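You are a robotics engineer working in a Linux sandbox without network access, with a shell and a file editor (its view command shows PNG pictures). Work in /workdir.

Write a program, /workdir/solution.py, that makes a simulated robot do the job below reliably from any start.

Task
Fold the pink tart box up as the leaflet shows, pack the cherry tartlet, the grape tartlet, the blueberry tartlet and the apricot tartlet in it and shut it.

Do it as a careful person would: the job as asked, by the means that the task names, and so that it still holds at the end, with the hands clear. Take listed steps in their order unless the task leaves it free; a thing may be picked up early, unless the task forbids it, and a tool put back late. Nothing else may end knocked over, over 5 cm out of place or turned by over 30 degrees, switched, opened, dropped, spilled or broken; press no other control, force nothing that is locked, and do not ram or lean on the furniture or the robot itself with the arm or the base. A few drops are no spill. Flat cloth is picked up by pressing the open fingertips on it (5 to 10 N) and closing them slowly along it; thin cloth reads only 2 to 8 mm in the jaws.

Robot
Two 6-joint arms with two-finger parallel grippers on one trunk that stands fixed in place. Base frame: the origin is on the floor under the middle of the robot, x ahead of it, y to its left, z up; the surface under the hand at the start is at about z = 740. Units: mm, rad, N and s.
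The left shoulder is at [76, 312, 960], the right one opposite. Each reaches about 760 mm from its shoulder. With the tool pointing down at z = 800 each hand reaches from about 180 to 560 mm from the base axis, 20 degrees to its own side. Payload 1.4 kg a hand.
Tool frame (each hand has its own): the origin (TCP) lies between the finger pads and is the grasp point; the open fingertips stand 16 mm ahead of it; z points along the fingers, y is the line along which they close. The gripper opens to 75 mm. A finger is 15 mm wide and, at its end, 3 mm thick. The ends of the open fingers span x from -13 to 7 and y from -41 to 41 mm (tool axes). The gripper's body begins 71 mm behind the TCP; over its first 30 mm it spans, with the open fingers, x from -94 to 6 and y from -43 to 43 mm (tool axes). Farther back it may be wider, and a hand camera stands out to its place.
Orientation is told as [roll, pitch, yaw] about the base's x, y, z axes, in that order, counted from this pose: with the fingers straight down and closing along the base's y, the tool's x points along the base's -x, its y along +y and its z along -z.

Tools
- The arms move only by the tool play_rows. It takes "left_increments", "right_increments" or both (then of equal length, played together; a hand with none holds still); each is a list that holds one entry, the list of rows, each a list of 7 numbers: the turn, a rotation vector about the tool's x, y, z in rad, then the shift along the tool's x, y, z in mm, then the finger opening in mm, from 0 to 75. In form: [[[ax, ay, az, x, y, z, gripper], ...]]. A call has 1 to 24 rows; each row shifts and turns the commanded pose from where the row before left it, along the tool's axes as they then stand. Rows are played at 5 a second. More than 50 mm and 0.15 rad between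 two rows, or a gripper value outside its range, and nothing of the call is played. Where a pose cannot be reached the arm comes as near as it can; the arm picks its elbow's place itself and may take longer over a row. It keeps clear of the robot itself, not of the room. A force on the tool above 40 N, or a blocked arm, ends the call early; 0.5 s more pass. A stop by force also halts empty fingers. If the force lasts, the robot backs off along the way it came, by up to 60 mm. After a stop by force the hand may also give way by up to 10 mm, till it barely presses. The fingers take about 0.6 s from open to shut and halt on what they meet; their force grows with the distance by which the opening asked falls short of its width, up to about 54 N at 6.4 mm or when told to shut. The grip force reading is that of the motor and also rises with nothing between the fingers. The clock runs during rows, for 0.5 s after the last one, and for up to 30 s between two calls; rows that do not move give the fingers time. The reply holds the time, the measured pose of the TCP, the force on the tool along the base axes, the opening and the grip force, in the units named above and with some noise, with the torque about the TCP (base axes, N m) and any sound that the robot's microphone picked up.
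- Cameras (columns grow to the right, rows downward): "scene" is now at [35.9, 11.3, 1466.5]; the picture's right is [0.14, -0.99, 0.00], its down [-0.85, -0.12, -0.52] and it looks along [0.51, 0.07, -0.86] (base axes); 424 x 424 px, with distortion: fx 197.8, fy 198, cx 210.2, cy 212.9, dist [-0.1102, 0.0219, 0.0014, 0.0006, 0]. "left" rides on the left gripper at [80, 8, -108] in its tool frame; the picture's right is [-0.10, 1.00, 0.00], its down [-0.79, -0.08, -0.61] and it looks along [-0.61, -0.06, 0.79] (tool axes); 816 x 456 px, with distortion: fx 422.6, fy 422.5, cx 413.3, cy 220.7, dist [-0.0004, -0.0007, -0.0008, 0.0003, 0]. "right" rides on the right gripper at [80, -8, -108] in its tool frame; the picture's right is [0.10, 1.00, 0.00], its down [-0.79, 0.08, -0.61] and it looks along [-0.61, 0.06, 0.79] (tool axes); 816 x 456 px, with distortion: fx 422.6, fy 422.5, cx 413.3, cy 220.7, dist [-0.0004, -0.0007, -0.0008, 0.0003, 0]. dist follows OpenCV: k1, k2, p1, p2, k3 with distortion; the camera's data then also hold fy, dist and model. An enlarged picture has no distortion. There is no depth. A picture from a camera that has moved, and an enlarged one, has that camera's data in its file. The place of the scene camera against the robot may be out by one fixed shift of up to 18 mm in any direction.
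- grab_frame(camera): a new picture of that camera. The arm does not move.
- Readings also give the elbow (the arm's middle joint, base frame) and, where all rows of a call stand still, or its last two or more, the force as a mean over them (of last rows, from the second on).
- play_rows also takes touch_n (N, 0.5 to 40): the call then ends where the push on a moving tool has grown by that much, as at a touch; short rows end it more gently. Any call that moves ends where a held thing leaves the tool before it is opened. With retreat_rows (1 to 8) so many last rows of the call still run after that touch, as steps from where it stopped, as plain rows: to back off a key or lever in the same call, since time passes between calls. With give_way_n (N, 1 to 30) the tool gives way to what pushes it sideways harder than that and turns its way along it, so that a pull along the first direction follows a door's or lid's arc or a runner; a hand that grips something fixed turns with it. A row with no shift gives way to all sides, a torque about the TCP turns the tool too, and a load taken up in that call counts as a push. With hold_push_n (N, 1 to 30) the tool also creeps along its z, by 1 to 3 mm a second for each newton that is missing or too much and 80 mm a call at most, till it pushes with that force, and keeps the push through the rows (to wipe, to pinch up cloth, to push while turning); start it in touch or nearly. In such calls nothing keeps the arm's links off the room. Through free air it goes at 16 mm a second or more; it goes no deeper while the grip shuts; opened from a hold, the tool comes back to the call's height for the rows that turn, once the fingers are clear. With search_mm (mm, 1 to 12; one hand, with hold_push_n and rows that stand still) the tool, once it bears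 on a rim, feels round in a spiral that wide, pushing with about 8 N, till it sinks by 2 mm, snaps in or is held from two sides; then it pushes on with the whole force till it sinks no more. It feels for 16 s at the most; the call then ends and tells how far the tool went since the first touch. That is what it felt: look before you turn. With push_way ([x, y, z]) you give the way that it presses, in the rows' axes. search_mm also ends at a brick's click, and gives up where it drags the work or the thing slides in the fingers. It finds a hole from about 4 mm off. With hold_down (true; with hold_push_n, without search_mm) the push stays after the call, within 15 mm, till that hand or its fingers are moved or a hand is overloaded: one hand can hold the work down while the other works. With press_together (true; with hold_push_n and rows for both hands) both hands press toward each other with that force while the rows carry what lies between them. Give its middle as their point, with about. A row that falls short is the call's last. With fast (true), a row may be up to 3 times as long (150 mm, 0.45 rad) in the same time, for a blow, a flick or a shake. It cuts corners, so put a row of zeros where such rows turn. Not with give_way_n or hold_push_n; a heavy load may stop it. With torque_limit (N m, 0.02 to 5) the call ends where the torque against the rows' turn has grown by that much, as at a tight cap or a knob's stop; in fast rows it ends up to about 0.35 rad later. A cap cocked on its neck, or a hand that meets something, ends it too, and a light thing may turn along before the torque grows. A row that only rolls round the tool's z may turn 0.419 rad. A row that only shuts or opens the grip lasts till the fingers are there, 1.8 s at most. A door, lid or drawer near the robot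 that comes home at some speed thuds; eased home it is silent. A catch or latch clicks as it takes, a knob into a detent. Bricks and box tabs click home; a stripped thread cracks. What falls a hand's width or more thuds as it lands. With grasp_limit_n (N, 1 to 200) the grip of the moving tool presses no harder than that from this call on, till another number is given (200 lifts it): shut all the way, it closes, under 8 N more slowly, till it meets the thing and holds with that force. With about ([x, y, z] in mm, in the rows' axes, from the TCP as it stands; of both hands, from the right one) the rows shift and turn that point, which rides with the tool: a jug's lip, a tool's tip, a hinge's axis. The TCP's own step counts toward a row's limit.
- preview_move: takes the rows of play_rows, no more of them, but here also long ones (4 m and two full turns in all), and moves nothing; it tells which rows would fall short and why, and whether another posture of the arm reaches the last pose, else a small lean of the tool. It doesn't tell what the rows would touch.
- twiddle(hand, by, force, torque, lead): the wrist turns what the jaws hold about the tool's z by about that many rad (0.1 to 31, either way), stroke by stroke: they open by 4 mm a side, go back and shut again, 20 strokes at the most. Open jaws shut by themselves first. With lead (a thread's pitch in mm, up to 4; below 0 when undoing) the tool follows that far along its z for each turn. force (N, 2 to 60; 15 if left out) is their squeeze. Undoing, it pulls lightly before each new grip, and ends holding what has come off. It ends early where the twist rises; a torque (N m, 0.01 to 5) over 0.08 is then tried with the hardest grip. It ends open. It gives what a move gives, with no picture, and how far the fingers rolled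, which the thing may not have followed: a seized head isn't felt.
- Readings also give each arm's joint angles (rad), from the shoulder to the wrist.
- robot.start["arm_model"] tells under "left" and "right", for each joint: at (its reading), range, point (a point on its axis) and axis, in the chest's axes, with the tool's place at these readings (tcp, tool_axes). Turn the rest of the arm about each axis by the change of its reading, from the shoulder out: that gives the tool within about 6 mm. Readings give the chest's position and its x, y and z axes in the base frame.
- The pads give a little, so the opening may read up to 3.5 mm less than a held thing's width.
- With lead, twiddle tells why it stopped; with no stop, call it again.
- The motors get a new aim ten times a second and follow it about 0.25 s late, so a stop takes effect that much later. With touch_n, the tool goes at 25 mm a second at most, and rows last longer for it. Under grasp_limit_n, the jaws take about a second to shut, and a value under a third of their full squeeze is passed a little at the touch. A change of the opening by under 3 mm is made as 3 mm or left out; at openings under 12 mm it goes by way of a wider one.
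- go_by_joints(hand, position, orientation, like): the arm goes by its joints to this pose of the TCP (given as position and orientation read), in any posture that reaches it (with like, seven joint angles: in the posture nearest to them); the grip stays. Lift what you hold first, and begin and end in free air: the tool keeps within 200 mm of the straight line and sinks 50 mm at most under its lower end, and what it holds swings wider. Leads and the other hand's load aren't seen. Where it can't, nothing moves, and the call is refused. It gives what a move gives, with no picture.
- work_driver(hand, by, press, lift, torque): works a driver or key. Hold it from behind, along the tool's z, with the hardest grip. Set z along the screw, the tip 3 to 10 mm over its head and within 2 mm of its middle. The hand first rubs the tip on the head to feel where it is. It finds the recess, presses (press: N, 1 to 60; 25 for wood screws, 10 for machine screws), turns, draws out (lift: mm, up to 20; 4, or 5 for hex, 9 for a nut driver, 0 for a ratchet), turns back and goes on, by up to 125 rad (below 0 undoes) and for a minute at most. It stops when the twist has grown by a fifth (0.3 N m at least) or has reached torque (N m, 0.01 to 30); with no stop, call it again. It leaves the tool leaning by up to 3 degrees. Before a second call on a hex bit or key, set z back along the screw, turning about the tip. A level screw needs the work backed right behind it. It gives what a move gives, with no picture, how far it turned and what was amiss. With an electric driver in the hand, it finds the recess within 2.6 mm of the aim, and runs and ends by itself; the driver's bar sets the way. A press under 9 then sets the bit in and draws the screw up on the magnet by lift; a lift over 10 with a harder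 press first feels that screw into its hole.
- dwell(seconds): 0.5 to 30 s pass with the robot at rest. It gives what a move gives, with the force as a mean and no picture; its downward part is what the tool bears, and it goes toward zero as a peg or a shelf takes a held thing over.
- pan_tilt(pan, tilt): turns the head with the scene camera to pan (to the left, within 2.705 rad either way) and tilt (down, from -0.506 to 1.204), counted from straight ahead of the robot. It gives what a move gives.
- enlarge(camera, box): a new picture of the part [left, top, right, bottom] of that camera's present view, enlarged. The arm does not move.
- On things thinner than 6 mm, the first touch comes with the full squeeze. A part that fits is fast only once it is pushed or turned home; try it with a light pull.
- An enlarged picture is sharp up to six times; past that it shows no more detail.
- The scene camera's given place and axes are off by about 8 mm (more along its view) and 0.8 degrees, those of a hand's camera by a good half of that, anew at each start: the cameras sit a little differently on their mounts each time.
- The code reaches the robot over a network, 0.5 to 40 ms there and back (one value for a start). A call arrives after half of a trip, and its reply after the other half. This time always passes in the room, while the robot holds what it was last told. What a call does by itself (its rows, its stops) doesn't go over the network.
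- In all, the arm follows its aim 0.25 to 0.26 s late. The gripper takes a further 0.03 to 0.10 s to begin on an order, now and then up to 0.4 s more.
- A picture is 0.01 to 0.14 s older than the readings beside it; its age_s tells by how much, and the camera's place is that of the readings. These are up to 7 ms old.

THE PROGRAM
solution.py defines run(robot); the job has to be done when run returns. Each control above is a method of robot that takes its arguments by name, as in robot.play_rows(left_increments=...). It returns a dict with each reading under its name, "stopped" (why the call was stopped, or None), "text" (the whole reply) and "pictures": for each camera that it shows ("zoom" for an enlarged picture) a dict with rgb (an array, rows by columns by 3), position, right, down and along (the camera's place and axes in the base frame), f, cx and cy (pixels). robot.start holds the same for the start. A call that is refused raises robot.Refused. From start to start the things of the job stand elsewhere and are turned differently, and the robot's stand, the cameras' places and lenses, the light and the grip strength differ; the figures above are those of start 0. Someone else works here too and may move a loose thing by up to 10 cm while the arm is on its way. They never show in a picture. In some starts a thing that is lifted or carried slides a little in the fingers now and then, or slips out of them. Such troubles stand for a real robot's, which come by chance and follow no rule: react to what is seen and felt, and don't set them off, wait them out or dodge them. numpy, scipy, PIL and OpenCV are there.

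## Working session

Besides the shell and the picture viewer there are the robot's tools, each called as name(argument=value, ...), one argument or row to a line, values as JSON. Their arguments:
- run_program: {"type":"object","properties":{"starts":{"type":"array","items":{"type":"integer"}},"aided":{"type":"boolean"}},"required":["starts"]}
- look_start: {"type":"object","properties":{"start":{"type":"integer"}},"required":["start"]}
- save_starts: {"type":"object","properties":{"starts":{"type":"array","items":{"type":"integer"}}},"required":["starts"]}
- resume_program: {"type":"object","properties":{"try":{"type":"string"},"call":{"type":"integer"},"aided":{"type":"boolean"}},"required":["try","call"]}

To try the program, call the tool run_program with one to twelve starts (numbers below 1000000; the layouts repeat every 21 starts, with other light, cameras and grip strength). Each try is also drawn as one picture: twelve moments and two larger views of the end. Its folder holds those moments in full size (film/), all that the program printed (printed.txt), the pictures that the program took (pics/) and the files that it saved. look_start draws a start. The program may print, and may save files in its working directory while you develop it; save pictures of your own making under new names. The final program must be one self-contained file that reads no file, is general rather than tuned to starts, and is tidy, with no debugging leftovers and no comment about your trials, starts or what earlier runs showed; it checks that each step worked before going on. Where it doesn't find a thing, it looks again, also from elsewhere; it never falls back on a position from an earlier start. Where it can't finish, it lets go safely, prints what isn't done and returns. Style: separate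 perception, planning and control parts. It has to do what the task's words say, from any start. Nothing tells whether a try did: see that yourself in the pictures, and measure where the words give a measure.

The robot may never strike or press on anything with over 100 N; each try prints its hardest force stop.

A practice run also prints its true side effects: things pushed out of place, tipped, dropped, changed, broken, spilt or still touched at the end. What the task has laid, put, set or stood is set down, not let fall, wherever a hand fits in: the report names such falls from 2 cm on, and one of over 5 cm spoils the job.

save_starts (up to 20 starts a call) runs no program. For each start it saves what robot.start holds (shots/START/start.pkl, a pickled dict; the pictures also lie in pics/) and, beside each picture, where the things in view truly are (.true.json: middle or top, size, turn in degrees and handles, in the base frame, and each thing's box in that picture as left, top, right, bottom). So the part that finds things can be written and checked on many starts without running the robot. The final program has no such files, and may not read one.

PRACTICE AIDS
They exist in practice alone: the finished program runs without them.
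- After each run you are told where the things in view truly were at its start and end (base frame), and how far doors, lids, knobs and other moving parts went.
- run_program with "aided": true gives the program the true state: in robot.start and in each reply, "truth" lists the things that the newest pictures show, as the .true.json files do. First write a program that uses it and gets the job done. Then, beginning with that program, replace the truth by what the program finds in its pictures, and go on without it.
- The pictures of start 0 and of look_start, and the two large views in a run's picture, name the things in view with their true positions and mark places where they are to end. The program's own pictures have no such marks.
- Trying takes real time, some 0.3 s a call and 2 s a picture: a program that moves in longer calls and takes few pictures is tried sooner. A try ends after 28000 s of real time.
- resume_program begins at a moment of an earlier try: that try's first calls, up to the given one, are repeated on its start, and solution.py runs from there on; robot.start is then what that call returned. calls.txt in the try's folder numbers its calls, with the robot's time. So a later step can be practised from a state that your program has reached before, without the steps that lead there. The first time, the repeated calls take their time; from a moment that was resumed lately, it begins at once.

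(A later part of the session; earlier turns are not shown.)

```bash
cd /workdir && cat src/b_perception.py
```

```text
# ======================================================================================
# Perception
# ======================================================================================

class Camera:
    """A picture with its lens.  The pose's axes are right, down and along."""

    def __init__(self, picture):
        self.rgb = np.asarray(picture["rgb"])
        self.focal = vec(picture["f"], picture.get("fy") or picture["f"])
        self.centre = vec(picture["cx"], picture["cy"])
        dist = picture.get("dist")
        self.dist = np.zeros(5) if dist is None else vec(*dist)
        self.given = pose(axes(picture["along"], picture["right"]), picture["position"])
        self.pose = self.given

    def project(self, points):
        local = (points - self.pose[:3, 3]) @ self.pose[:3, :3]
        depth = np.maximum(local[..., 2], 1.0)
        x, y = local[..., 0] / depth, local[..., 1] / depth
        k1, k2, p1, p2, k3 = self.dist
        r2 = np.minimum(x * x + y * y, 4.0)
        gain = 1 + r2 * (k1 + r2 * (k2 + r2 * k3))
        bent = np.stack([x * gain + 2 * p1 * x * y + p2 * (r2 + 2 * x * x),
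                         y * gain + p1 * (r2 + 2 * y * y) + 2 * p2 * x * y], -1)
        return bent * self.focal + self.centre

    def slopes(self, points):
        """Pixels per mm of each point's motion along x, y and z."""
        at = self.project(points)
        return np.stack([self.project(points + 0.1 * axis) - at for axis in np.eye(3)], -1) / 0.1

    def shows(self, pixels, border=3):
        height, width = self.rgb.shape[:2]
        return ((pixels > border) & (pixels < vec(width, height) - 1 - border)).all(-1)


def sample(image, pixels, order=1):
    return map_coordinates(image, [pixels[..., 1], pixels[..., 0]], order=order, mode="nearest")


def image_normals(slopes, tangents, outward):
    along = unit(np.einsum("nij,nj->ni", slopes, tangents))
    normals = along[:, ::-1] * [1, -1]
    return normals * np.sign((normals * np.einsum("nij,nj->ni", slopes, outward)).sum(1))[:, None]


def find_drops(image, pixels, normals, reach, blocked=None):
    """Along each normal, within its reach: where the image falls most steeply, and by how much."""
    steps = np.arange(-np.ceil(reach.max()) - 1.5, np.ceil(reach.max()) + 1.6, 0.5)
    lines = pixels[:, None] + normals[:, None] * steps[:, None]
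    beside = 1.5 * normals[:, None, ::-1] * [1, -1]
    profile = (sample(image, lines - beside) + sample(image, lines) + sample(image, lines + beside)) / 3
    drops, steps = profile[:, :-4] - profile[:, 4:], steps[2:-2]
    if blocked is not None:
        drops = drops * (1 - sample(blocked, lines[:, 2:-2], 0))
    favour = np.clip(1 - 0.5 * (steps / (reach[:, None] + 0.5)) ** 2, 0, 1) * (np.abs(steps) <= reach[:, None])
    best = np.clip((drops * favour).argmax(1), 1, len(steps) - 2)
    before, peak, after = (drops[np.arange(len(best)), best + k] for k in (-1, 0, 1))
    shift = np.clip(0.5 * (before - after) / np.minimum(before - 2 * peak + after, -1e-6), -1, 1)
    return steps[best] + 0.5 * shift, np.where(peak >= np.maximum(before, after), peak, 0.0)


def points_along(a, b, spacing, inset=1.5):
    length = np.linalg.norm(b - a)
    count = int((length - 2 * inset) / spacing + 0.6)
    shares = (inset + (np.arange(count) + 0.5) / max(count, 1) * (length - 2 * inset)) / length
    return a + shares[:, None] * (b - a)


def make_edge_points():
    """Points on the blank's cut edges and creases: place, direction, outward normal, panel, edge, kind."""
    rows = []

    def add(name, a, b, outward, crease):
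        for point in points_along(a, b, 5.0):
            rows.append((*point, CARD / 2, *unit(b - a), 0, *outward, 0, list(PANELS).index(name), add.edge, crease))
        add.edge += 1

    add.edge = 0
    for panel in PANELS.values():
        for a, b in panel.cuts:
            normal = unit(b - a)[::-1] * [1, -1]
            add(panel.name, a, b, normal * np.sign(normal @ (a - panel.middle)), 0)
        if panel.parent:
            a, b = (vec(*p, 0) - panel.pivot for p in panel.outline[[0, -1]])
            a, b = (panel.pivot[:2] + panel.axis[:2] * (p @ panel.axis) for p in (a, b))
            normal = panel.axis[1::-1] * [1, -1]
            add(panel.name, a, b, normal * np.sign(normal @ (a - panel.middle)), 1)
    for slot in SLOTS:
        for a, b in zip(slot, slot[1:]):
            add("base", a, b, unit(slot[:4].mean(0) - (a + b) / 2), 0)
    rows = np.array(rows)
    return rows[:, :3], rows[:, 3:6], rows[:, 6:9], rows[:, 9].astype(int), rows[:, 10].astype(int), rows[:, 11] > 0


EDGE_AT, EDGE_ALONG, EDGE_OUT, EDGE_PANEL, EDGE_ID, EDGE_IS_CREASE = make_edge_points()
MOVED_BY = np.array([[hinge in lineage(name) for hinge in HINGES] for name in PANELS])
PARENT_OF = np.array([list(PANELS).index(panel.parent or "base") for panel in PANELS.values()])


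def panels_hit(poses, eye, points):
    """For each panel and sight line: how far behind the point the line meets the panel (nan: not at all)."""
    behind = np.full((len(PANELS), len(points)), np.nan)
    for i, (name, panel) in enumerate(PANELS.items()):
        rotation, origin = poses[name][:3, :3], poses[name][:3, 3]
        start, ends = (eye - origin) @ rotation, (points - origin) @ rotation
        ways = unit(ends - start)
        travel = (CARD / 2 - start[2]) / np.where(np.abs(ways[:, 2]) < 1e-6, 1e-6, ways[:, 2])
        hit = (panel.outside(start + ways * travel[:, None]) < 0) & (travel > 0)
        behind[i, hit] = (travel - np.linalg.norm(ends - start, axis=1))[hit]
    return behind


def visible_edges(poses, eye):
    """The box's edge points that an eye sees with card on their inner side and something else outside."""
    placed = np.array(list(poses.values()))
    rotations = placed[EDGE_PANEL, :3, :3]
    points = np.einsum("nij,nj->ni", rotations, EDGE_AT) + placed[EDGE_PANEL, :3, 3]
    along, outward = (np.einsum("nij,nj->ni", rotations, v) for v in (EDGE_ALONG, EDGE_OUT))
    view = unit(eye - points)
    facing = (rotations[:, :, 2] * view).sum(1)
    cut_shows = ((outward * view).sum(1) > 0.15) & ~EDGE_IS_CREASE
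    across = unit(cross(along, view))
    across *= np.sign((across * outward).sum(1))[:, None]
    parent_inward = np.einsum("nij,nj->ni", placed[PARENT_OF[EDGE_PANEL], :3, :3], EDGE_OUT)
    on_skyline = (parent_inward * across).sum(1) < 0.05
    points = points + CARD / 2 * np.where(EDGE_IS_CREASE[:, None], across, np.sign(facing)[:, None] * rotations[:, :, 2])
    own = np.arange(len(PANELS))[:, None] == EDGE_PANEL
    before = np.where(own, np.nan, panels_hit(poses, eye, points - 1.5 * across))
    beyond = np.where(own, np.nan, panels_hit(poses, eye, points + 2.0 * across))
    hidden = (before < -2.5).any(0) | (beyond < -2.5).any(0)
    against_card = (beyond > -2.5).any(0)
    usable = (np.abs(facing) > 0.2) & ~hidden & (cut_shows | ~against_card) & (on_skyline | ~EDGE_IS_CREASE)
    return np.flatnonzero(usable), points[usable], along[usable], across[usable]


def finger_edges(opening):
    """Points, directions and outward normals of the fingers' outline as their own camera sees it."""
    pieces = [((6.5, 2.36, 13.3), (6.5, 6.37, -9.3), 8, EY), ((6.5, 6.97, -12.3), (6.5, 23.56, -52), 10, EY),
              ((6.5, 0.9, 14.26), (6.5, 2.1, 14.26), 3, EZ)]
    if opening > 50:
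        pieces += [((-8.68, 0, 12.26), (-19.25, 0, 0.1), 5, -EY), ((-20.25, 0, -1.9), (-42.23, 0, -35), 8, -EY)]
    rows = [np.r_[(point + EY * opening / 2) * side, np.subtract(b, a) * side, outward * side]
            for side in (vec(1, 1, 1), vec(1, -1, 1)) for a, b, count, outward in pieces
            for point in np.linspace(a, b, count)]
    return np.split(np.array(rows), 3, axis=1)


def card_brightness(rgb):
    """An image in which the pink card is brighter than the table, its own cut edges and the robot."""
    rgb = rgb.astype(np.float32)
    return cv2.GaussianBlur(rgb[..., 2] - 0.45 * rgb[..., 1], (0, 0), 0.8)


def robot_shapes(tool, joints, opening):
    """Convex pieces that enclose one arm, as (corners, padding)."""
    def block(xs, ys, zs):
        return apply(tool, [(x, y, z) for x in xs for y in ys for z in zs])

    shapes = [(block((-94, 6), (-48, 48), (-101, -60)), 3), (apply(tool, [(-44, 0, -95), (-44, 0, -175)]), 35),
              (apply(tool, [(-20, 0, -125), (80, 0, -120)]), 14), (apply(tool, [(80, 0, -110)]), 24),
              (joints[4:6], 50), (joints[3:5], 55), (joints[2:4], 50), (joints[1:3], 55)]
    for s in (1, -1):
        finger = [(7, 0, 15), (-8, 0, 15), (7, 3, 15), (-8, 3, 15), (7, 0, -62), (7, 27, -62), (-70, 0, -62), (-70, 27, -62)]
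        shapes.append((apply(tool, (finger + EY * opening / 2) * [1, s, 1]), 2))
    return shapes


def paint_shapes(camera, shapes):
    mask = np.zeros(camera.rgb.shape[:2], np.uint8)
    for corners, padding in shapes:
        cloud = (corners[:, None] + padding * np.vstack([np.eye(3), -np.eye(3), unit(np.indices((2, 2, 2)).reshape(3, -1).T - 0.5)])).reshape(-1, 3)
        depth = (cloud - camera.pose[:3, 3]) @ camera.pose[:3, 2]
        if (depth > 15).sum() >= 3:
            pixels = np.clip(camera.project(cloud[depth > 15]), -8000, 8000).astype(np.int32)
            cv2.fillConvexPoly(mask, cv2.convexHull(pixels), 1)
    return mask


class Tracker:
    """Kalman filter over the arms' and cameras' errors and the box's place and crease angles."""

    def __init__(self, chains):
        self.chains = chains
        spreads = {"head": [12] * 3 + [0.012] * 3, "box": [20, 20, 0.1, 0.0005, 0.0005, 0.05], "creases": [0.002] * len(HINGES)}
        for hand in HANDS:
            spreads.update({(hand, "joints"): [0.03] * 6, (hand, "wobble"): WOBBLE,
                            (hand, "base"): [8, 8, 5, 0.015, 0.015, 0.002], (hand, "mount"): [4] * 3 + [0.007] * 3})
        ends = np.cumsum([len(spread) for spread in spreads.values()])
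        self.part = {key: np.arange(end - len(spread), end) for (key, spread), end in zip(spreads.items(), ends)}
        self.cov = np.diag(np.concatenate(list(spreads.values())) ** 2)
        self.x = np.zeros(len(self.cov))
        self.x[self.part["box"][2]] = TABLE
        self.seen_at = {hand: np.zeros(6) for hand in HANDS}

    def get(self, *key):
        return self.x[self.part[key if len(key) > 1 else key[0]]]

    # ---- what is believed ----

    def box(self):
        values = self.get("box")
        return pose(turn(EZ * values[5]) @ turn([*values[3:5], 0]), values[:3])

    def angles(self):
        return dict(zip(HINGES, self.get("creases")))

    def panels(self):
        return fold(self.box(), self.angles())

    def arm_errors(self, hand, q):
        """The arm's true base pose, and what to add to its joint readings near posture q."""
        base = self.get(hand, "base")
        lasting = np.exp(-np.linalg.norm(q - self.seen_at[hand]) / WOBBLE_REACH)
        return (pose(position=base[:3]) @ turn_about(self.chains[hand].points[0], base[3:]),
                self.get(hand, "joints") + lasting * self.get(hand, "wobble"))

    def links(self, hand, q):
        base, offsets = self.arm_errors(hand, q)
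        tool, points, directions = self.chains[hand].links(q + offsets)
        return base @ tool, apply(base, points), directions @ base[:3, :3].T

    def solve(self, hand, goal, near):
        """Joint readings at which the tool truly stands at a pose, and the miss."""
        base, offsets = self.arm_errors(hand, near)
        q, miss = self.chains[hand].solve(np.linalg.inv(base) @ goal, near + offsets)
        return q - self.arm_errors(hand, q - offsets)[1], miss

    def mount(self, hand):
        s = 1 if hand == "left" else -1
        error = self.get(hand, "mount")
        return pose(turn(error[3:]) @ axes((-0.609, -0.06 * s, 0.791), (-0.097 * s, 0.995, 0)), vec(80, 8 * s, -108) + error[:3])

    def place(self, camera, source, q=None):
        """Set a camera's pose to the believed one; return the filter's entries that move it, and their twists."""
        if source == "head":
            error = self.get("head")
            camera.pose = pose(position=error[:3]) @ turn_about(camera.given[:3, 3], error[3:]) @ camera.given
            return self.part["head"], rigid_twists(camera.pose[:3, 3])
        tool, points, directions = self.links(source, q)
        camera.pose = tool @ self.mount(source)
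        joints = hinge_twist(points, directions)
        return (np.concatenate([self.part[source, key] for key in ("joints", "wobble", "base", "mount")]),
                np.vstack([joints, joints, rigid_twists(points[0]), rigid_twists(camera.pose[:3, 3], tool[:3, :3])]))

    # ---- what has been done ----

    def reset(self, index, value, spread):
        self.x[index] = value
        self.cov[index, :] = self.cov[:, index] = 0
        self.cov[index, index] = np.square(spread)

    def expect(self, crease, angle, spread):
        self.reset(self.part["creases"][HINGES.index(crease)], angle, spread)

    def box_may_move(self, shift, twist, by=(0, 0, 0)):
        index = self.part["box"][[0, 1, 5]]
        self.x[index] += by
        self.cov[index, index] += np.square([shift, shift, twist])

    def arm_moved(self, hand, q):
        lasting = np.exp(-np.linalg.norm(q - self.seen_at[hand]) / WOBBLE_REACH) * 0.9
        index = self.part[hand, "wobble"]
        self.x[index] *= lasting
        self.cov[index, :] *= lasting
        self.cov[:, index] *= lasting
        self.cov[index, index] += (1 - lasting ** 2) * WOBBLE ** 2
        self.seen_at[hand] = q.copy()

    # ---- what is seen ----

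    def update(self, measure, reaches):
        """Iterated, robust update.  measure(reach, cov) gives rows of (jacobian, miss, spread, weight)."""
        prior, information = self.x.copy(), np.linalg.inv(self.cov)
        total = information
        for reach in reaches:
            jacobian, miss, spread, weight = measure(reach)
            step = np.zeros_like(prior)
            for scale in (max(1.0, reach / 2), max(1.0, reach / 4), max(1.0, reach / 8)):
                left = (miss - jacobian @ step) / spread
                weights = weight / (spread * scale) ** 2 / (1 + (left / (1.5 * scale)) ** 2) ** 2
                total = information + jacobian.T @ (jacobian * weights[:, None])
                step = np.linalg.solve(total, jacobian.T @ (weights * miss) - information @ (self.x - prior))
            self.x = self.x + step
        self.cov = np.linalg.inv(total)
        self.cov = (self.cov + self.cov.T) / 2
        return np.abs(miss - jacobian @ step) < 2.5 * spread

    def see_fingers(self, camera, hand, opening):
        """Find how the hand's camera sits from the outline of its own fingers."""
        darkness = -cv2.GaussianBlur(camera.rgb.astype(np.float32).mean(2), (0, 0), 0.7)
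        points, along, outward = finger_edges(opening)

        def measure(reach):
            camera.pose = self.mount(hand)
            slopes = camera.slopes(points)
            normals = image_normals(slopes, along, outward)
            miss, drop = find_drops(darkness, camera.project(points), normals, np.full(len(points), reach))
            pull = np.einsum("ni,nij->nj", normals, slopes)
            jacobian = np.zeros((len(points), len(self.x)))
            jacobian[:, self.part[hand, "mount"]] = -np.hstack([pull, cross(points, pull)]) @ rigid_twists(camera.pose[:3, 3]).T
            return jacobian, miss, np.full(len(points), 0.5), 0.5 * (drop > 15)

        return self.update(measure, (35, 25, 15, 8, 4, 2, 2)).mean()

    def see_box(self, camera, source, q, shapes):
        """Fit the box's edges in a picture.  Returns the share of the edge points in view that were found."""
        if source != "head":
            self.arm_moved(source, q)
        self.place(camera, source, q)
        image = card_brightness(camera.rgb)
        blocked = paint_shapes(camera, shapes)
        doubt = self.cov.copy()
        last = {}

        def measure(reach):
            entries, twists = self.place(camera, source, q)
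            poses = self.panels()
            index, points, along, outward = visible_edges(poses, camera.pose[:3, 3])
            pixels = camera.project(points)
            depth = (points - camera.pose[:3, 3]) @ camera.pose[:3, 2]
            keep = camera.shows(pixels) & (depth > 30) & (sample(blocked, pixels, 0) == 0)
            index, points, along, outward, pixels, depth = (v[keep] for v in (index, points, along, outward, pixels, depth))
            jacobian = np.zeros((len(index), len(self.x)))
            if len(index) == 0:
                last.update(index=index, found=np.zeros(0, bool), pixels=pixels, normals=pixels, miss=depth)
                return jacobian, depth, depth, depth
            slopes = camera.slopes(points)
            normals = image_normals(slopes, along, outward)
            pull = np.einsum("ni,nij->nj", normals, slopes)
            lines = np.hstack([pull, cross(points, pull)])
            creases = np.array([hinge_twist(apply(poses[name], PANELS[name].pivot), poses[name][:3, :3] @ PANELS[name].axis)
                                for name in HINGES])
            jacobian[:, entries] = -lines @ twists.T
            jacobian[:, self.part["box"]] = lines @ rigid_twists(poses["base"][:3, 3]).T
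            jacobian[:, self.part["creases"]] = lines @ creases.T * MOVED_BY[EDGE_PANEL[index]]
            spread = np.hypot(0.4, np.where(EDGE_IS_CREASE[index], 0.6, 0.25) * camera.focal[0] / depth)
            unsure = np.sqrt(np.einsum("ni,ij,nj->n", jacobian, doubt, jacobian))
            miss, drop = find_drops(image, pixels, normals, np.minimum(3 * unsure + 3 * spread, reach + spread), blocked)
            found = drop > 6
            crowd = np.bincount(EDGE_ID[index], found)[EDGE_ID[index]]
            last.update(index=index, found=found, pixels=pixels, normals=normals, miss=miss)
            return jacobian, miss, spread, found / (1 + crowd / 4)

        fits = self.update(measure, (45, 30, 20, 12, 7, 4, 2, 2)) & last["found"]
        self.place(camera, source, q)
        self.last_fit = dict(last, fits=fits)
        return fits.sum() / max(len(fits), 1), fits.sum()


WOBBLE = vec(0.0015, 0.0015, 0.002, 0.003, 0.003, 0.003)
WOBBLE_REACH = 0.8
```

```bash
cd /workdir && cat src/c_planning.py src/d_control.py
```

```text
# ======================================================================================
# Planning
# ======================================================================================

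CREASE_STIFFNESS = 1.3e-3
WIDEST = 75.0


def rest_after(bend):
    """The angle to which a crease springs back from a bend."""
    return bend * (0.1 + 0.172 * bend)


def bend_for(rest):
    return (np.sqrt(0.01 + 0.688 * rest) - 0.1) / 0.344


def crease_moment(crease, bend, rest):
    """N m that hold a crease at a bend."""
    length = np.linalg.norm(PANELS[crease].outline[0] - PANELS[crease].outline[-1])
    return CREASE_STIFFNESS * length * max(bend - max(rest, rest_after(bend)), 0.0)


def in_steps(openings, first):
    """Openings changed only by steps that the gripper makes."""
    made = []
    for opening in openings:
        if abs(opening - first) > 1.5:
            first += np.sign(opening - first) * max(abs(opening - first), 3.1)
        first = float(np.clip(first, 0, WIDEST))
        made.append(first)
    return made


def plan_pinch(width, rest, bend, steepest):
    """A stroke that folds a panel while one fingertip stands on the card beside its crease.

    Returns how far from the crease that finger stands, and rows of (tilt, opening, angle of the panel, lever).
    The other pad carries the panel's edge until it can slide; past upright its tip presses the panel down.
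    """
    def corner(angle, along, side):
        return vec(along * np.cos(angle) + side * np.sin(angle), along * np.sin(angle) - side * np.cos(angle) - CARD / 2)

    def opening(angle, tilt):
        return max((corner(angle, width, side) + [foot, 0]) @ [np.cos(tilt), np.sin(tilt)] for side in (-CARD / 2, CARD / 2))

    level = 0.035
    foot = min(WIDEST - 4.5 - width * np.cos(rest) - (CARD / 2 + level * width) * np.sin(rest), width + 2)
    overlap = width * np.sin(rest - level) - foot * level
    peak = min(steepest, 0.66)
    lever, rows = foot * np.sin(peak), []
    for angle in np.linspace(rest, bend, int((bend - rest) / 0.17) + 2):
        if angle < np.pi / 2 + peak:
            edge = vec(foot + width * np.cos(angle), width * np.sin(angle))
            carrying = np.arctan2(edge[1], edge[0]) - np.arcsin(min(overlap / np.linalg.norm(edge), 1))
            tilt = max(carrying, np.interp(angle, [rest, np.pi / 2 + peak], [level, peak]))
            if tilt > steepest + 0.07 and angle - steepest < 0.85:
                break
            tilt = min(tilt, steepest, max(peak, peak + (np.pi / 2 + peak - angle) / 2))
            rows.append((tilt, opening(angle, tilt) - 2.5, angle, width))
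        else:
            tip = corner(angle, lever, CARD / 2) + [foot, 0]
            tilt = np.arctan2(tip[1], tip[0])
            if (corner(angle, width, -CARD / 2) + [foot, 0]) @ unit(tip) < 1:
                break
            rows.append((tilt, np.linalg.norm(tip), angle, lever))
    return foot, rows


# ======================================================================================
# Control
# ======================================================================================

STIFFNESS = vec(80, 80, 80, 10, 10, 10)
BACKLASH = vec(0.0033, 0.0012, 0.0005, 0.0015, 0.0024, 0.0022)
SLUGGISH = vec(0, 0, 0, 0.5, 0.5, 0.5)
ROW_TIME = 0.2


class Step:
    """A waypoint: the tool's true pose, the opening, the force to push with, and the speed (mm/s) to get there."""

    def __init__(self, tool, opening=None, push=(0, 0, 0), speed=100.0, rows=1, point=TIP, twist=(0, 0, 0)):
        self.tool, self.opening, self.speed, self.rows, self.point = tool, opening, speed, rows, point
        self.push = np.r_[push, twist + cross(tool[:3, :3] @ (point - TIP), vec(*push)) / 1000]


class Arm:
    """What is known of one arm: its readings, its commanded posture and its joints' friction."""

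    def __init__(self, start, hand):
        self.hand, self.chain = hand, Chain(start, hand)
        self.ahead = vec(0.005, 0.019, 0.008, 0.012, 0.0145, 0.012)
        self.astern = -vec(0.005, 0.025, 0.018, 0.014, 0.0145, 0.012)
        self.command = self.chain.zero.copy()
        self.lead, self.push = np.zeros(6), np.zeros(6)
        self.read(start)
        self.goal, self.grip = self.q.copy(), min(75.0, self.opening)

    def read(self, reply):
        rotation = Rotation.from_euler("xyz", reply[f"{self.hand}_orientation"]).as_matrix() @ POINTING_DOWN
        rough = vec(*reply[f"{self.hand}_joint angles"])[Chain.USED]
        self.motors = self.chain.solve(pose(rotation, reply[f"{self.hand}_position"]), rough)[0]
        self.strain = self.command - self.motors
        self.q = self.motors - BACKLASH * self.leaning(self.strain)
        self.opening = reply[f"{self.hand}_opening"]
        self.force = vec(*reply[f"{self.hand}_contact_force"])

    def leaning(self, strain):
        return np.clip((2 * strain - self.ahead - self.astern) / (0.7 * (self.ahead - self.astern)), -1, 1)

    def command_for(self, goal, push, following):
        """The posture to command so that the arm, trailing by its friction, comes to the goal and pushes."""
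        self.lead = np.clip(self.lead + 6 * (goal - self.goal), self.astern, self.ahead)
        self.goal, self.push = goal, push
        goal = goal + SLUGGISH * (following - goal)
        return goal + self.lead + BACKLASH * self.leaning(self.lead) + self.chain.torques(goal, push[:3], TIP, push[3:]) / STIFFNESS

    def learn_friction(self, moved):
        """After a move in free air, in which each joint last went by moved."""
        for bound, going in ((self.ahead, moved > 0.008), (self.astern, moved < -0.008)):
            going &= np.abs(self.strain - bound) < 0.015
            bound[going] += 0.2 * (self.strain - bound)[going]
        self.ahead, self.astern = np.maximum(self.ahead, 0.002), np.minimum(self.astern, -0.002)

    def rows_to(self, command, opening, pieces):
        """Rows for play_rows that take the commanded pose to that of the given posture."""
        before, after, rows = self.chain.forward(self.command), self.chain.forward(command), []
        rotation = turn_of(before[:3, :3].T @ after[:3, :3]) / pieces
        shift = (after[:3, 3] - before[:3, 3]) / pieces
        for k in range(pieces):
            rows.append([*rotation.tolist(), *(shift @ before[:3, :3] @ turn(k * rotation)).tolist(), float(opening)])
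        self.command, self.grip = command, opening
        return rows

    def pieces_to(self, command):
        step = np.linalg.inv(self.chain.forward(self.command)) @ self.chain.forward(command)
        return int(max(np.linalg.norm(step[:3, 3]) / 48, np.linalg.norm(turn_of(step[:3, :3])) / 0.145)) + 1


class Motion:
    """Moves both arms through true poses."""

    def __init__(self, robot):
        self.robot = robot
        self.arms = {hand: Arm(robot.start, hand) for hand in HANDS}
        self.tracker = Tracker({hand: arm.chain for hand, arm in self.arms.items()})

    def call(self, control, **arguments):
        reply = getattr(self.robot, control)(**arguments)
        for arm in self.arms.values():
            arm.read(reply)
        return reply

    def tool(self, hand):
        """Where the tool truly is."""
        return self.tracker.links(hand, self.arms[hand].q)[0]

    def aim(self, hand):
        """Where the tool was last sent."""
        return self.tracker.links(hand, self.arms[hand].goal)[0]

    def posture(self, hand, tool, near=None):
        """Joint angles for a true pose, or None where the arm cannot get there."""
        chain = self.arms[hand].chain
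        q, miss = self.tracker.solve(hand, tool, chain.guess(tool) if near is None else near)
        if near is None:
            q, miss = self.tracker.solve(hand, tool, (q + np.pi) % (2 * np.pi) - np.pi)
        return q if miss < 1 and chain.margin(q) > 0.04 else None

    def jump(self, hand, q):
        """Go to a posture by the robot's own planner, which also makes the commanded pose known."""
        arm = self.arms[hand]
        goal = arm.chain.forward(q)
        arm.command = q.copy()
        self.call("go_by_joints", hand=hand, position=goal[:3, 3].tolist(), like=np.insert(q, 2, 0).tolist(),
                  orientation=Rotation.from_matrix(goal[:3, :3] @ POINTING_DOWN).as_euler("xyz").tolist())
        arm.goal, arm.lead, arm.push = arm.q.copy(), arm.strain.copy(), np.zeros(6)

    def track_of(self, hand, steps):
        """Posture, push and opening for each row of straight moves through the steps."""
        arm = self.arms[hand]
        q, push, opening, tool, track = arm.goal, arm.push, arm.grip, self.aim(hand), []
        for step in steps:
            way = max(np.linalg.norm(apply(step.tool, TIP) - apply(tool, TIP)),
                      180 * np.linalg.norm(turn_of(tool[:3, :3].T @ step.tool[:3, :3])))
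            count = max(step.rows, int(np.ceil(way / (step.speed * ROW_TIME) - 0.2)))
            opening, lead = opening if step.opening is None else step.opening, pose(position=step.point)
            for share in np.arange(1, count + 1) / count:
                q = self.posture(hand, blend(tool @ lead, step.tool @ lead, share) @ np.linalg.inv(lead), q)
                if q is None:
                    raise Failed(f"the {hand} arm cannot reach {np.round(step.tool[:3, 3])}")
                track.append((q, push + share * (step.push - push), opening))
            tool, push = step.tool, step.push
        return track

    def swing_of(self, hand, q, opening=None):
        """The track of a move by the joints, easing off at its end."""
        arm = self.arms[hand]
        way = np.linalg.norm(arm.chain.forward(q)[:3, 3] - arm.chain.forward(arm.goal)[:3, 3])
        count = int(max(way / 32, np.abs(q - arm.goal).max() / 0.11)) + 2
        shares = 1 - (1 - np.arange(1, count + 1) / count) ** 1.3
        return [(arm.goal + share * (q - arm.goal), np.zeros(6), arm.grip if opening is None else opening) for share in shares]

    def play(self, tracks, free=False, **options):
        """Play the hands' tracks together.  free tells that they touch nothing."""
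        length = max(len(track) for track in tracks.values())
        rows = {hand: [] for hand in tracks}
        moved = {hand: np.zeros(6) for hand in tracks}
        commands = []
        for k in range(length):
            due = {}
            for hand, track in tracks.items():
                arm = self.arms[hand]
                q, push, opening = track[min(k, len(track) - 1)]
                if k < len(track):
                    moved[hand] = q - arm.goal
                due[hand] = np.clip(arm.command_for(q, push, track[min(k + 1, len(track) - 1)][0]), arm.chain.low + 0.02, arm.chain.high - 0.02), opening
            pieces = max(self.arms[hand].pieces_to(due[hand][0]) for hand in due)
            for hand in due:
                rows[hand] += self.arms[hand].rows_to(*due[hand], pieces)
            commands += [{hand: due[hand][0] for hand in due}] * pieces
        for first in range(0, len(commands), 24):
            reply = self.call("play_rows", **{f"{hand}_increments": [rows[hand][first:first + 24]] for hand in rows}, **options)
            short = [f"{key}: {reply[key]}" for key in reply if "as far as the arm can" in key]
            if reply["stopped"] or short:
                raise Failed(f"a move was cut short ({reply['stopped'] or short[0]})")
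        if free:
            for hand in tracks:
                self.arms[hand].learn_friction(moved[hand])

    def move(self, hand, *steps, **options):
        self.play({hand: self.track_of(hand, steps)}, **options)

    def settle(self, hand, tool, within=1.2, tries=4):
        """In free air: bring the fingertips to within that distance of where the pose has them."""
        arm = self.arms[hand]
        for attempt in range(tries + 1):
            miss = np.linalg.norm(apply(tool, TIP) - apply(self.tool(hand), TIP))
            goal = self.posture(hand, tool, arm.q)
            if miss < within or attempt == tries or goal is None:
                return miss
            error = goal - arm.q
            lever = np.abs(arm.chain.torques(arm.q, unit(apply(tool, TIP) - apply(self.tool(hand), TIP)))) * 1000
            going = np.abs(error) * np.maximum(lever, 100) > 0.4
            slack = np.where(error > 0, np.maximum(arm.ahead, arm.strain), np.minimum(arm.astern, arm.strain))
            arm.lead = np.where(going, slack, arm.strain)
            command = np.where(going, goal + slack + BACKLASH * np.sign(error), arm.command)
            arm.goal = goal
            self.call("play_rows", **{f"{hand}_increments": [arm.rows_to(command, arm.grip, arm.pieces_to(command))]})
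```

```bash
cd /workdir && cat dev/dbg.py dev/pin.py dev/e.py dev/dry.py
```

```text
# ---- development only ----
import pickle, time, os, builtins
def print(*a):
    with open('out.txt','a') as f: builtins.print(*a,file=f)
TN={'near side':'right side','far side':'left side','near front ear':'right front ear','far front ear':'left front ear','near back ear':'right back ear','far back ear':'left back ear','front':'front wall','rim':'wall top','inner':'inner wall','back':'back wall','lid':'lid','flap':'lid flap','near wing':'right lid wing','far wing':'left lid wing'}
def ab(n): return ''.join(w[0] for w in n.split()).upper() if ' ' in n else n
class Log:
    def __init__(s,robot):
        s.r=robot; s.log=[]; s.start=robot.start; s.Refused=robot.Refused; s.truth={}; s.clock=0; s.n=0; s.take(robot.start)
    def take(s,r):
        s.now={t['name']:t for t in r.get('truth') or []}; s.truth.update(s.now); s.clock=r.get('clock',s.clock)
    def __getattr__(s,n):
        f=getattr(s.r,n)
        def g(**k):
            r=f(**k); s.take(r); s.n+=1
            e={a:b for a,b in r.items() if a not in('pictures','text')}
            s.log.append((n,k,e))
            return r
        return g
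    def save(s): pickle.dump(s.log,open('log.pkl','wb'))
    def tr(s):
        b=s.now.get('pink tart box'); o=''
        if b: o=f"box({b['centre'][0]:.0f},{b['centre'][1]:.0f},{b['centre'][2]:.0f}) y{(b['yaw']%360)-180:.0f} t{b['tilt']} "
        for k,v in TN.items():
            t=s.now.get('pink tart box '+v)
            if t and abs(t['now'])>0.4: o+=f"{ab(k)}={t['now']:.1f} "
        return o
def overlay(T,cam,name):
    im=np.ascontiguousarray(cam.rgb.copy()); f=T.last_fit
    for p,ok in zip(f['pixels'],f['fits']): cv2.circle(im,tuple(np.round(p).astype(int)),1,(0,255,0) if ok else (0,0,255),-1)
    cv2.imwrite(name+'.jpg',im[...,::-1],[cv2.IMWRITE_JPEG_QUALITY,88])
def at_tip(p,R): return pose(R,np.asarray(p,float)-R@TIP)
def PT(D,p,z,x,tip):
    R=axes(z,x); return D.T.box()@pose(R,np.asarray(p,float)-R@np.asarray(tip,float))
def sh(D,h,tip,tag=''):
    a=D.M.arms[h]; Bi=np.linalg.inv(D.T.box())
    print(f'#{D.R.n} {tag} {h[0]} tip{np.round(apply(Bi@D.M.tool(h),tip),1)} F{np.round(a.force,1)} g{a.opening:.1f}/{D.R.log[-1][2].get(h+'_grip_force')} | {D.R.tr()}')
class Dev:
    def __init__(s,robot):
        s.R=robot; s.M=Motion(robot); s.T=s.M.tracker; s.head=None; s.dry=type(robot.r).__name__=='Fake'
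    def shapes(s,source):
        out=[]
        for h,a in s.M.arms.items():
            tool,pts,_=s.T.links(h,a.q); sh=robot_shapes(tool,pts,a.opening)
            out+=sh if h!=source else [sh[0]]+sh[-2:]
        return out
    def look(s,h,fingers=False,fit=True):
        if s.dry: return
        cam=Camera(s.R.grab_frame(camera=h)['pictures'][h]); a=s.M.arms[h]
        if fingers: print('  fingers',h,round(s.T.see_fingers(cam,h,a.opening),2),np.round(s.T.get(h,'mount')[:3],1))
        if not fit: return
        r=s.T.see_box(cam,h,a.q,s.shapes(h)); overlay(s.T,cam,f'o{s.R.n:04d}_{h}')
        print(f'  look#{s.R.n} {h} {r[0]:.2f} {r[1]} | {s.est()}')
    def est(s):
        b=s.T.get('box'); return f'est({b[0]:.1f},{b[1]:.1f}) y{np.degrees(b[5]):.1f} '+' '.join(f'{ab(k)}={np.degrees(v):.0f}' for k,v in s.T.angles().items() if abs(v)>0.01)
    def zoom(s,p,half,fit=True):
        if s.dry: return
        if s.head is None: s.head=Camera(s.R.grab_frame(camera='scene')['pictures']['scene'])
        u=s.head.project(np.asarray(p,float)); u=np.clip(u,half,423-half)
        cam=Camera(s.R.enlarge(camera='scene',box=[int(u[0]-half),int(u[1]-half),int(u[0]+half),int(u[1]+half)])['pictures']['zoom'])
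        if fit:
            r=s.T.see_box(cam,'head',None,s.shapes('head')); overlay(s.T,cam,f'o{s.R.n:04d}_head')
            print(f'  zoom#{s.R.n} {r[0]:.2f} {r[1]} | {s.est()}')
    def B(s,p): return apply(s.T.box(),p)
    def tip(s,h): return apply(np.linalg.inv(s.T.box()),apply(s.M.tool(h),TIP))
    def P(s,p,z,x): return s.T.box()@at_tip(p,axes(z,x))
    def swing(s,h,tool,opening=None):
        q=s.M.posture(h,tool)
        if q is None: raise Failed(f'{h} no posture {np.round(tool[:3,3])}')
        s.M.play({h:s.M.swing_of(h,q,opening)},free=True)
    def show(s,h,tag=''):
        a=s.M.arms[h]; aim=apply(np.linalg.inv(s.T.box()),apply(s.M.aim(h),TIP))
        print(f'#{s.R.n} {tag} {h[0]} tip{np.round(s.tip(h),1)} aim{np.round(aim)} F{np.round(a.force)} g{a.opening:.0f} | {s.R.tr()}')
    def start(s):
        b=s.R.truth['pink tart box']['centre']; s.T.reset(s.T.part['box'][[0,1,5]],[b[0],b[1],0],[.3,.3,.001])
        for h,sg in (('left',1),('right',-1)):
            tool=pose(turn([0,-0.1,0])@POINTING_DOWN,[230,sg*430,950]); s.M.jump(h,s.M.posture(h,tool))
        s.R.pan_tilt(pan=float(np.arctan2(b[1]-30,b[0]-36)),tilt=1.05)
        s.zoom(s.B([0,-70,0]),80); s.zoom(s.B([0,20,0]),48)
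    def calibrate(s,hands=HANDS):
        for h,views in (('right',[([-60,-60,100],[.1,.1,-1],[-1,0,0]),([-40,0,70],[.3,.2,-1],[-.3,-1,0]),([-60,-20,70],[.1,.3,-1],[-.5,1,0])]),
                        ('left',[([-40,100,100],[.3,-.3,-1],[-1,0.3,0]),([-40,70,70],[.3,-.5,-1],[0,1,0]),([-60,80,70],[.4,-.3,-1],[-1,-0.4,0])])):
            if h not in hands: continue
            for k,v in enumerate(views):
                s.swing(h,s.P(*v),75); s.look(h,k==0)
            s.swing(h,s.P([-130,-200 if h=='right' else 250,170],[.1,0,-1],[-1,0,0]),0)
def run(robot):
    np.set_printoptions(precision=2,suppress=True,linewidth=200)
    R=Log(robot)
    try: exp(Dev(R))
    finally: R.save()
def hinge_frame(D,name,at):
    """x: outwards over the flat child, y: along the crease, z: up; origin on the table under the crease"""
    p=PANELS[name]; out=cross(EZ,p.axis); o=p.pivot*[1,1,0]+np.abs(p.axis)*at
    return D.T.panels()[p.parent]@pose(axes(EZ,out),o)
class Pinch:
    def __init__(s,D,h,name,at,W,top=42):
        s.D,s.h,s.name,s.at,s.W=D,h,name,at,W; M=D.M; best=[]
        for s.sg in (1,-1):
            qs=[M.posture(h,s.P(phi,60,-20,3)) for phi in (0,top)]
            best.append(-1 if any(q is None for q in qs) else min(M.arms[h].chain.margin(q) for q in qs))
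        s.sg=(1,-1)[int(np.argmax(best))]; print('==',name,s.sg,np.round(best,2)); s.ok=max(best)>0
    def A(s,w): return vec(3,-s.sg*w/2,15)
    def P(s,phi,w,X,zz):
        r=np.radians(phi); R=axes([np.sin(r),0,-np.cos(r)],[0,s.sg,0]); return hinge_frame(s.D,s.name,s.at)@pose(R,vec(X,0,zz)-R@s.A(w))
    def S(s,phi,w,X,zz,N=0,share=1.0,**k):
        return Step(s.P(phi,w,X,zz),w,push=[0,0,-N],point=s.A(w*(2*share-1)),**k)
    def st(s,tag):
        D=s.D; a=D.M.arms[s.h]; Hi=np.linalg.inv(hinge_frame(D,s.name,s.at))@D.M.tool(s.h); w=a.opening
        A,B=apply(Hi,s.A(w)),apply(Hi,s.A(-w))
        print(f'#{D.R.n} {tag} A{np.round(A,1)} B{np.round(B,1)} ph{np.degrees(np.arctan2(B[2]-A[2],B[0]-A[0])):.0f} F{np.round(a.force)} g{w:.1f}/{D.R.log[-1][2].get(s.h+"_grip_force")} | {s.tr()}')
    def tr(s):
        R=s.D.R; b=R.now.get('pink tart box') or R.truth['pink tart box']; t=R.now.get('pink tart box '+TN[s.name])
        return f"({b['centre'][0]:.0f},{b['centre'][1]:.0f}) y{b['yaw']%360-180:.0f} th={t and t['now']}"+(f" rim={R.truth['pink tart box wall top']['now']} fr={R.truth['pink tart box front wall']['now']}" if s.name=='inner' else '')
def exp(D):
    M=D.M; h='right'
    D.R.grab_frame(camera='scene')
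    D.T.expect('far side',np.radians(71),0.05)
    D.start(); D.calibrate()
    p=Pinch(D,h,'far side',-30,48.8)
    def go(x,z,tag,phi=0,**k):
        M.move(h,Step(p.P(phi,75,x-75*np.cos(np.radians(phi)),z-75*np.sin(np.radians(phi))),75,speed=30)); 
        a=M.arms[h]; p.st(f'{tag} strain{np.round(a.strain*STIFFNESS,2)}')
    D.swing(h,p.P(0,75,-40,90),75); D.look(h)
    go(40,35,'in')
    for x in (30,24,18,12,6): go(x,35,'free')
    go(40,35,'back'); go(40,90,'up'); D.T.box_may_move(10,.05); D.look(h)
    L=([.1,-.9,-1],[-1,.1,0])
    D.swing('left',D.P([-30,60,60],*L),40); D.look('left')
    M.move('left',Step(D.P([-30,60,12],*L),speed=60),Step(D.P([-30,60,3],*L),speed=25),Step(D.P([-30,60,3],*L),push=[0,0,-18],rows=3)); D.show('left')
    go(45,35,'in')
    for x in (36,28,20,12,4,-4,-12,-20): go(x,32,'held')
    for x,z in ((-26,27),(-30,22),(-33,17),(-35,13)): go(x,z,'down')
    for x,z in ((-33,17),(-26,27),(-10,32),(20,32),(40,35)): go(x,z,'back')
"""Kinematic dry run of solution.py: python3 dev/dry.py START"""
import sys,os,json,pickle,runpy,numpy as np
from scipy.spatial.transform import Rotation
def truth_of(n):
    t=json.load(open(f'/workdir/shots/{n}/pics/000_scene.true.json'))
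    return t if isinstance(t,list) else [v for v in t.values() if isinstance(v,list)][0]
class Fake:
    class Refused(Exception): pass
    dry=True
    def __init__(s,n,G):
        s.G=G; s.start=pickle.load(open(f'/workdir/shots/{n}/start.pkl','rb')); s.start['truth']=truth_of(n); s.start['truth']+=[dict(name=v,now=0.) for v in ('pink tart box '+x for x in G['TN'].values()) if v not in [t['name'] for t in s.start['truth']]]
        s.ch={h:G['Chain'](s.start,h) for h in G['HANDS']}; s.q={h:c.zero.copy() for h,c in s.ch.items()}
        s.cmd={h:s.ch[h].forward(s.q[h]) for h in s.q}; s.op={h:75. for h in s.q}; s.t=0
    def reply(s):
        r=dict(s.start); r['clock']=s.t
        for h in s.q:
            T=s.ch[h].forward(s.q[h]); r[h+'_position']=T[:3,3].tolist(); r[h+'_orientation']=Rotation.from_matrix(T[:3,:3]@s.G['POINTING_DOWN']).as_euler('xyz').tolist()
            r[h+'_joint angles']=np.insert(s.q[h],2,0).tolist(); r[h+'_opening']=s.op[h]
        r['pictures']=dict(r['pictures'],zoom=r['pictures']['scene'])
        return r
    def play_rows(s,**k):
        for h in s.q:
            rows=k.get(h+'_increments')
            if rows:
                assert 1<=len(rows[0])<=24
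                for row in rows[0]:
                    assert np.linalg.norm(row[:3])<=0.15 and np.linalg.norm(row[3:6])<=50 and 0<=row[6]<=75,row
                    s.cmd[h]=s.cmd[h]@s.G['pose'](s.G['turn'](row[:3]),row[3:6]); s.q[h]=s.ch[h].solve(s.cmd[h],s.q[h])[0]; s.op[h]=row[6]
                n=len(rows[0])
        s.t+=0.5+0.2*n
        return s.reply()
    def go_by_joints(s,hand,position,orientation,like):
        s.q[hand]=np.delete(like,2); s.cmd[hand]=s.ch[hand].forward(s.q[hand]); s.t+=3; return s.reply()
    def __getattr__(s,n): return lambda **k: s.reply()
if __name__=='__main__':
    os.makedirs('/workdir/tmp/dry',exist_ok=True); os.chdir('/workdir/tmp/dry')
    G=runpy.run_path('/workdir/solution.py')
    for n in sys.argv[1:]:
        if os.path.exists('out.txt'): os.remove('out.txt')
        F=Fake(int(n),G)
        try: G['run'](F); print(n,'ok',round(F.t),'s')
        except G['Failed'] as e:
            import traceback; print(n,'FAILED',e,[f.lineno for f in traceback.extract_tb(e.__traceback__)], traceback.extract_tb(e.__traceback__)[2].line[:150])
```

```bash
cd /workdir && ls runs runs/024_start7 runs/024_start7/pics | head -80; ls tmp pics; git log --oneline | head
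```

```text
runs:
002_start1
003_start0
004_start0
005_start0
006_start6
007_start0
007_start6
007_start9
008_start9
009_start6
010_start0
010_start6
010_start9
011_start6
012_start0
013_start0
014_start7
015_start7
016_start7
017_start0
017_start7
018_start7
019_start7
020_start7
021_start10
021_start3
022_start7
023_start10
023_start14
023_start3
023_start7
024_start7

runs/024_start7:
calls.txt
film
film.png
log.pkl
o0006_head.jpg
o0007_head.jpg
o0009_right.jpg
o0011_right.jpg
o0014_right.jpg
o0017_left.jpg
o0019_left.jpg
o0021_left.jpg
o0024_right.jpg
o0033_right.jpg
o0035_left.jpg
out.txt
pics
printed.txt
solution.py

runs/024_start7/pics:
076_scene.json
076_scene.png
080_scene.json
080_scene.png
081_zoom.json
081_zoom.png
082_zoom.json
082_zoom.png
084_right.json
084_right.png
087_right.json
087_right.png
091_right.json
091_right.png
095_left.json
095_left.png
097_left.json
097_left.png
100_left.json
100_left.png
103_right.json
103_right.png
114_right.json
114_right.png
pics:

tmp:
a.png
b.png
cal.pkl
dry
scenes0.png
scenes1.png
t.pybash: git: command not found
```

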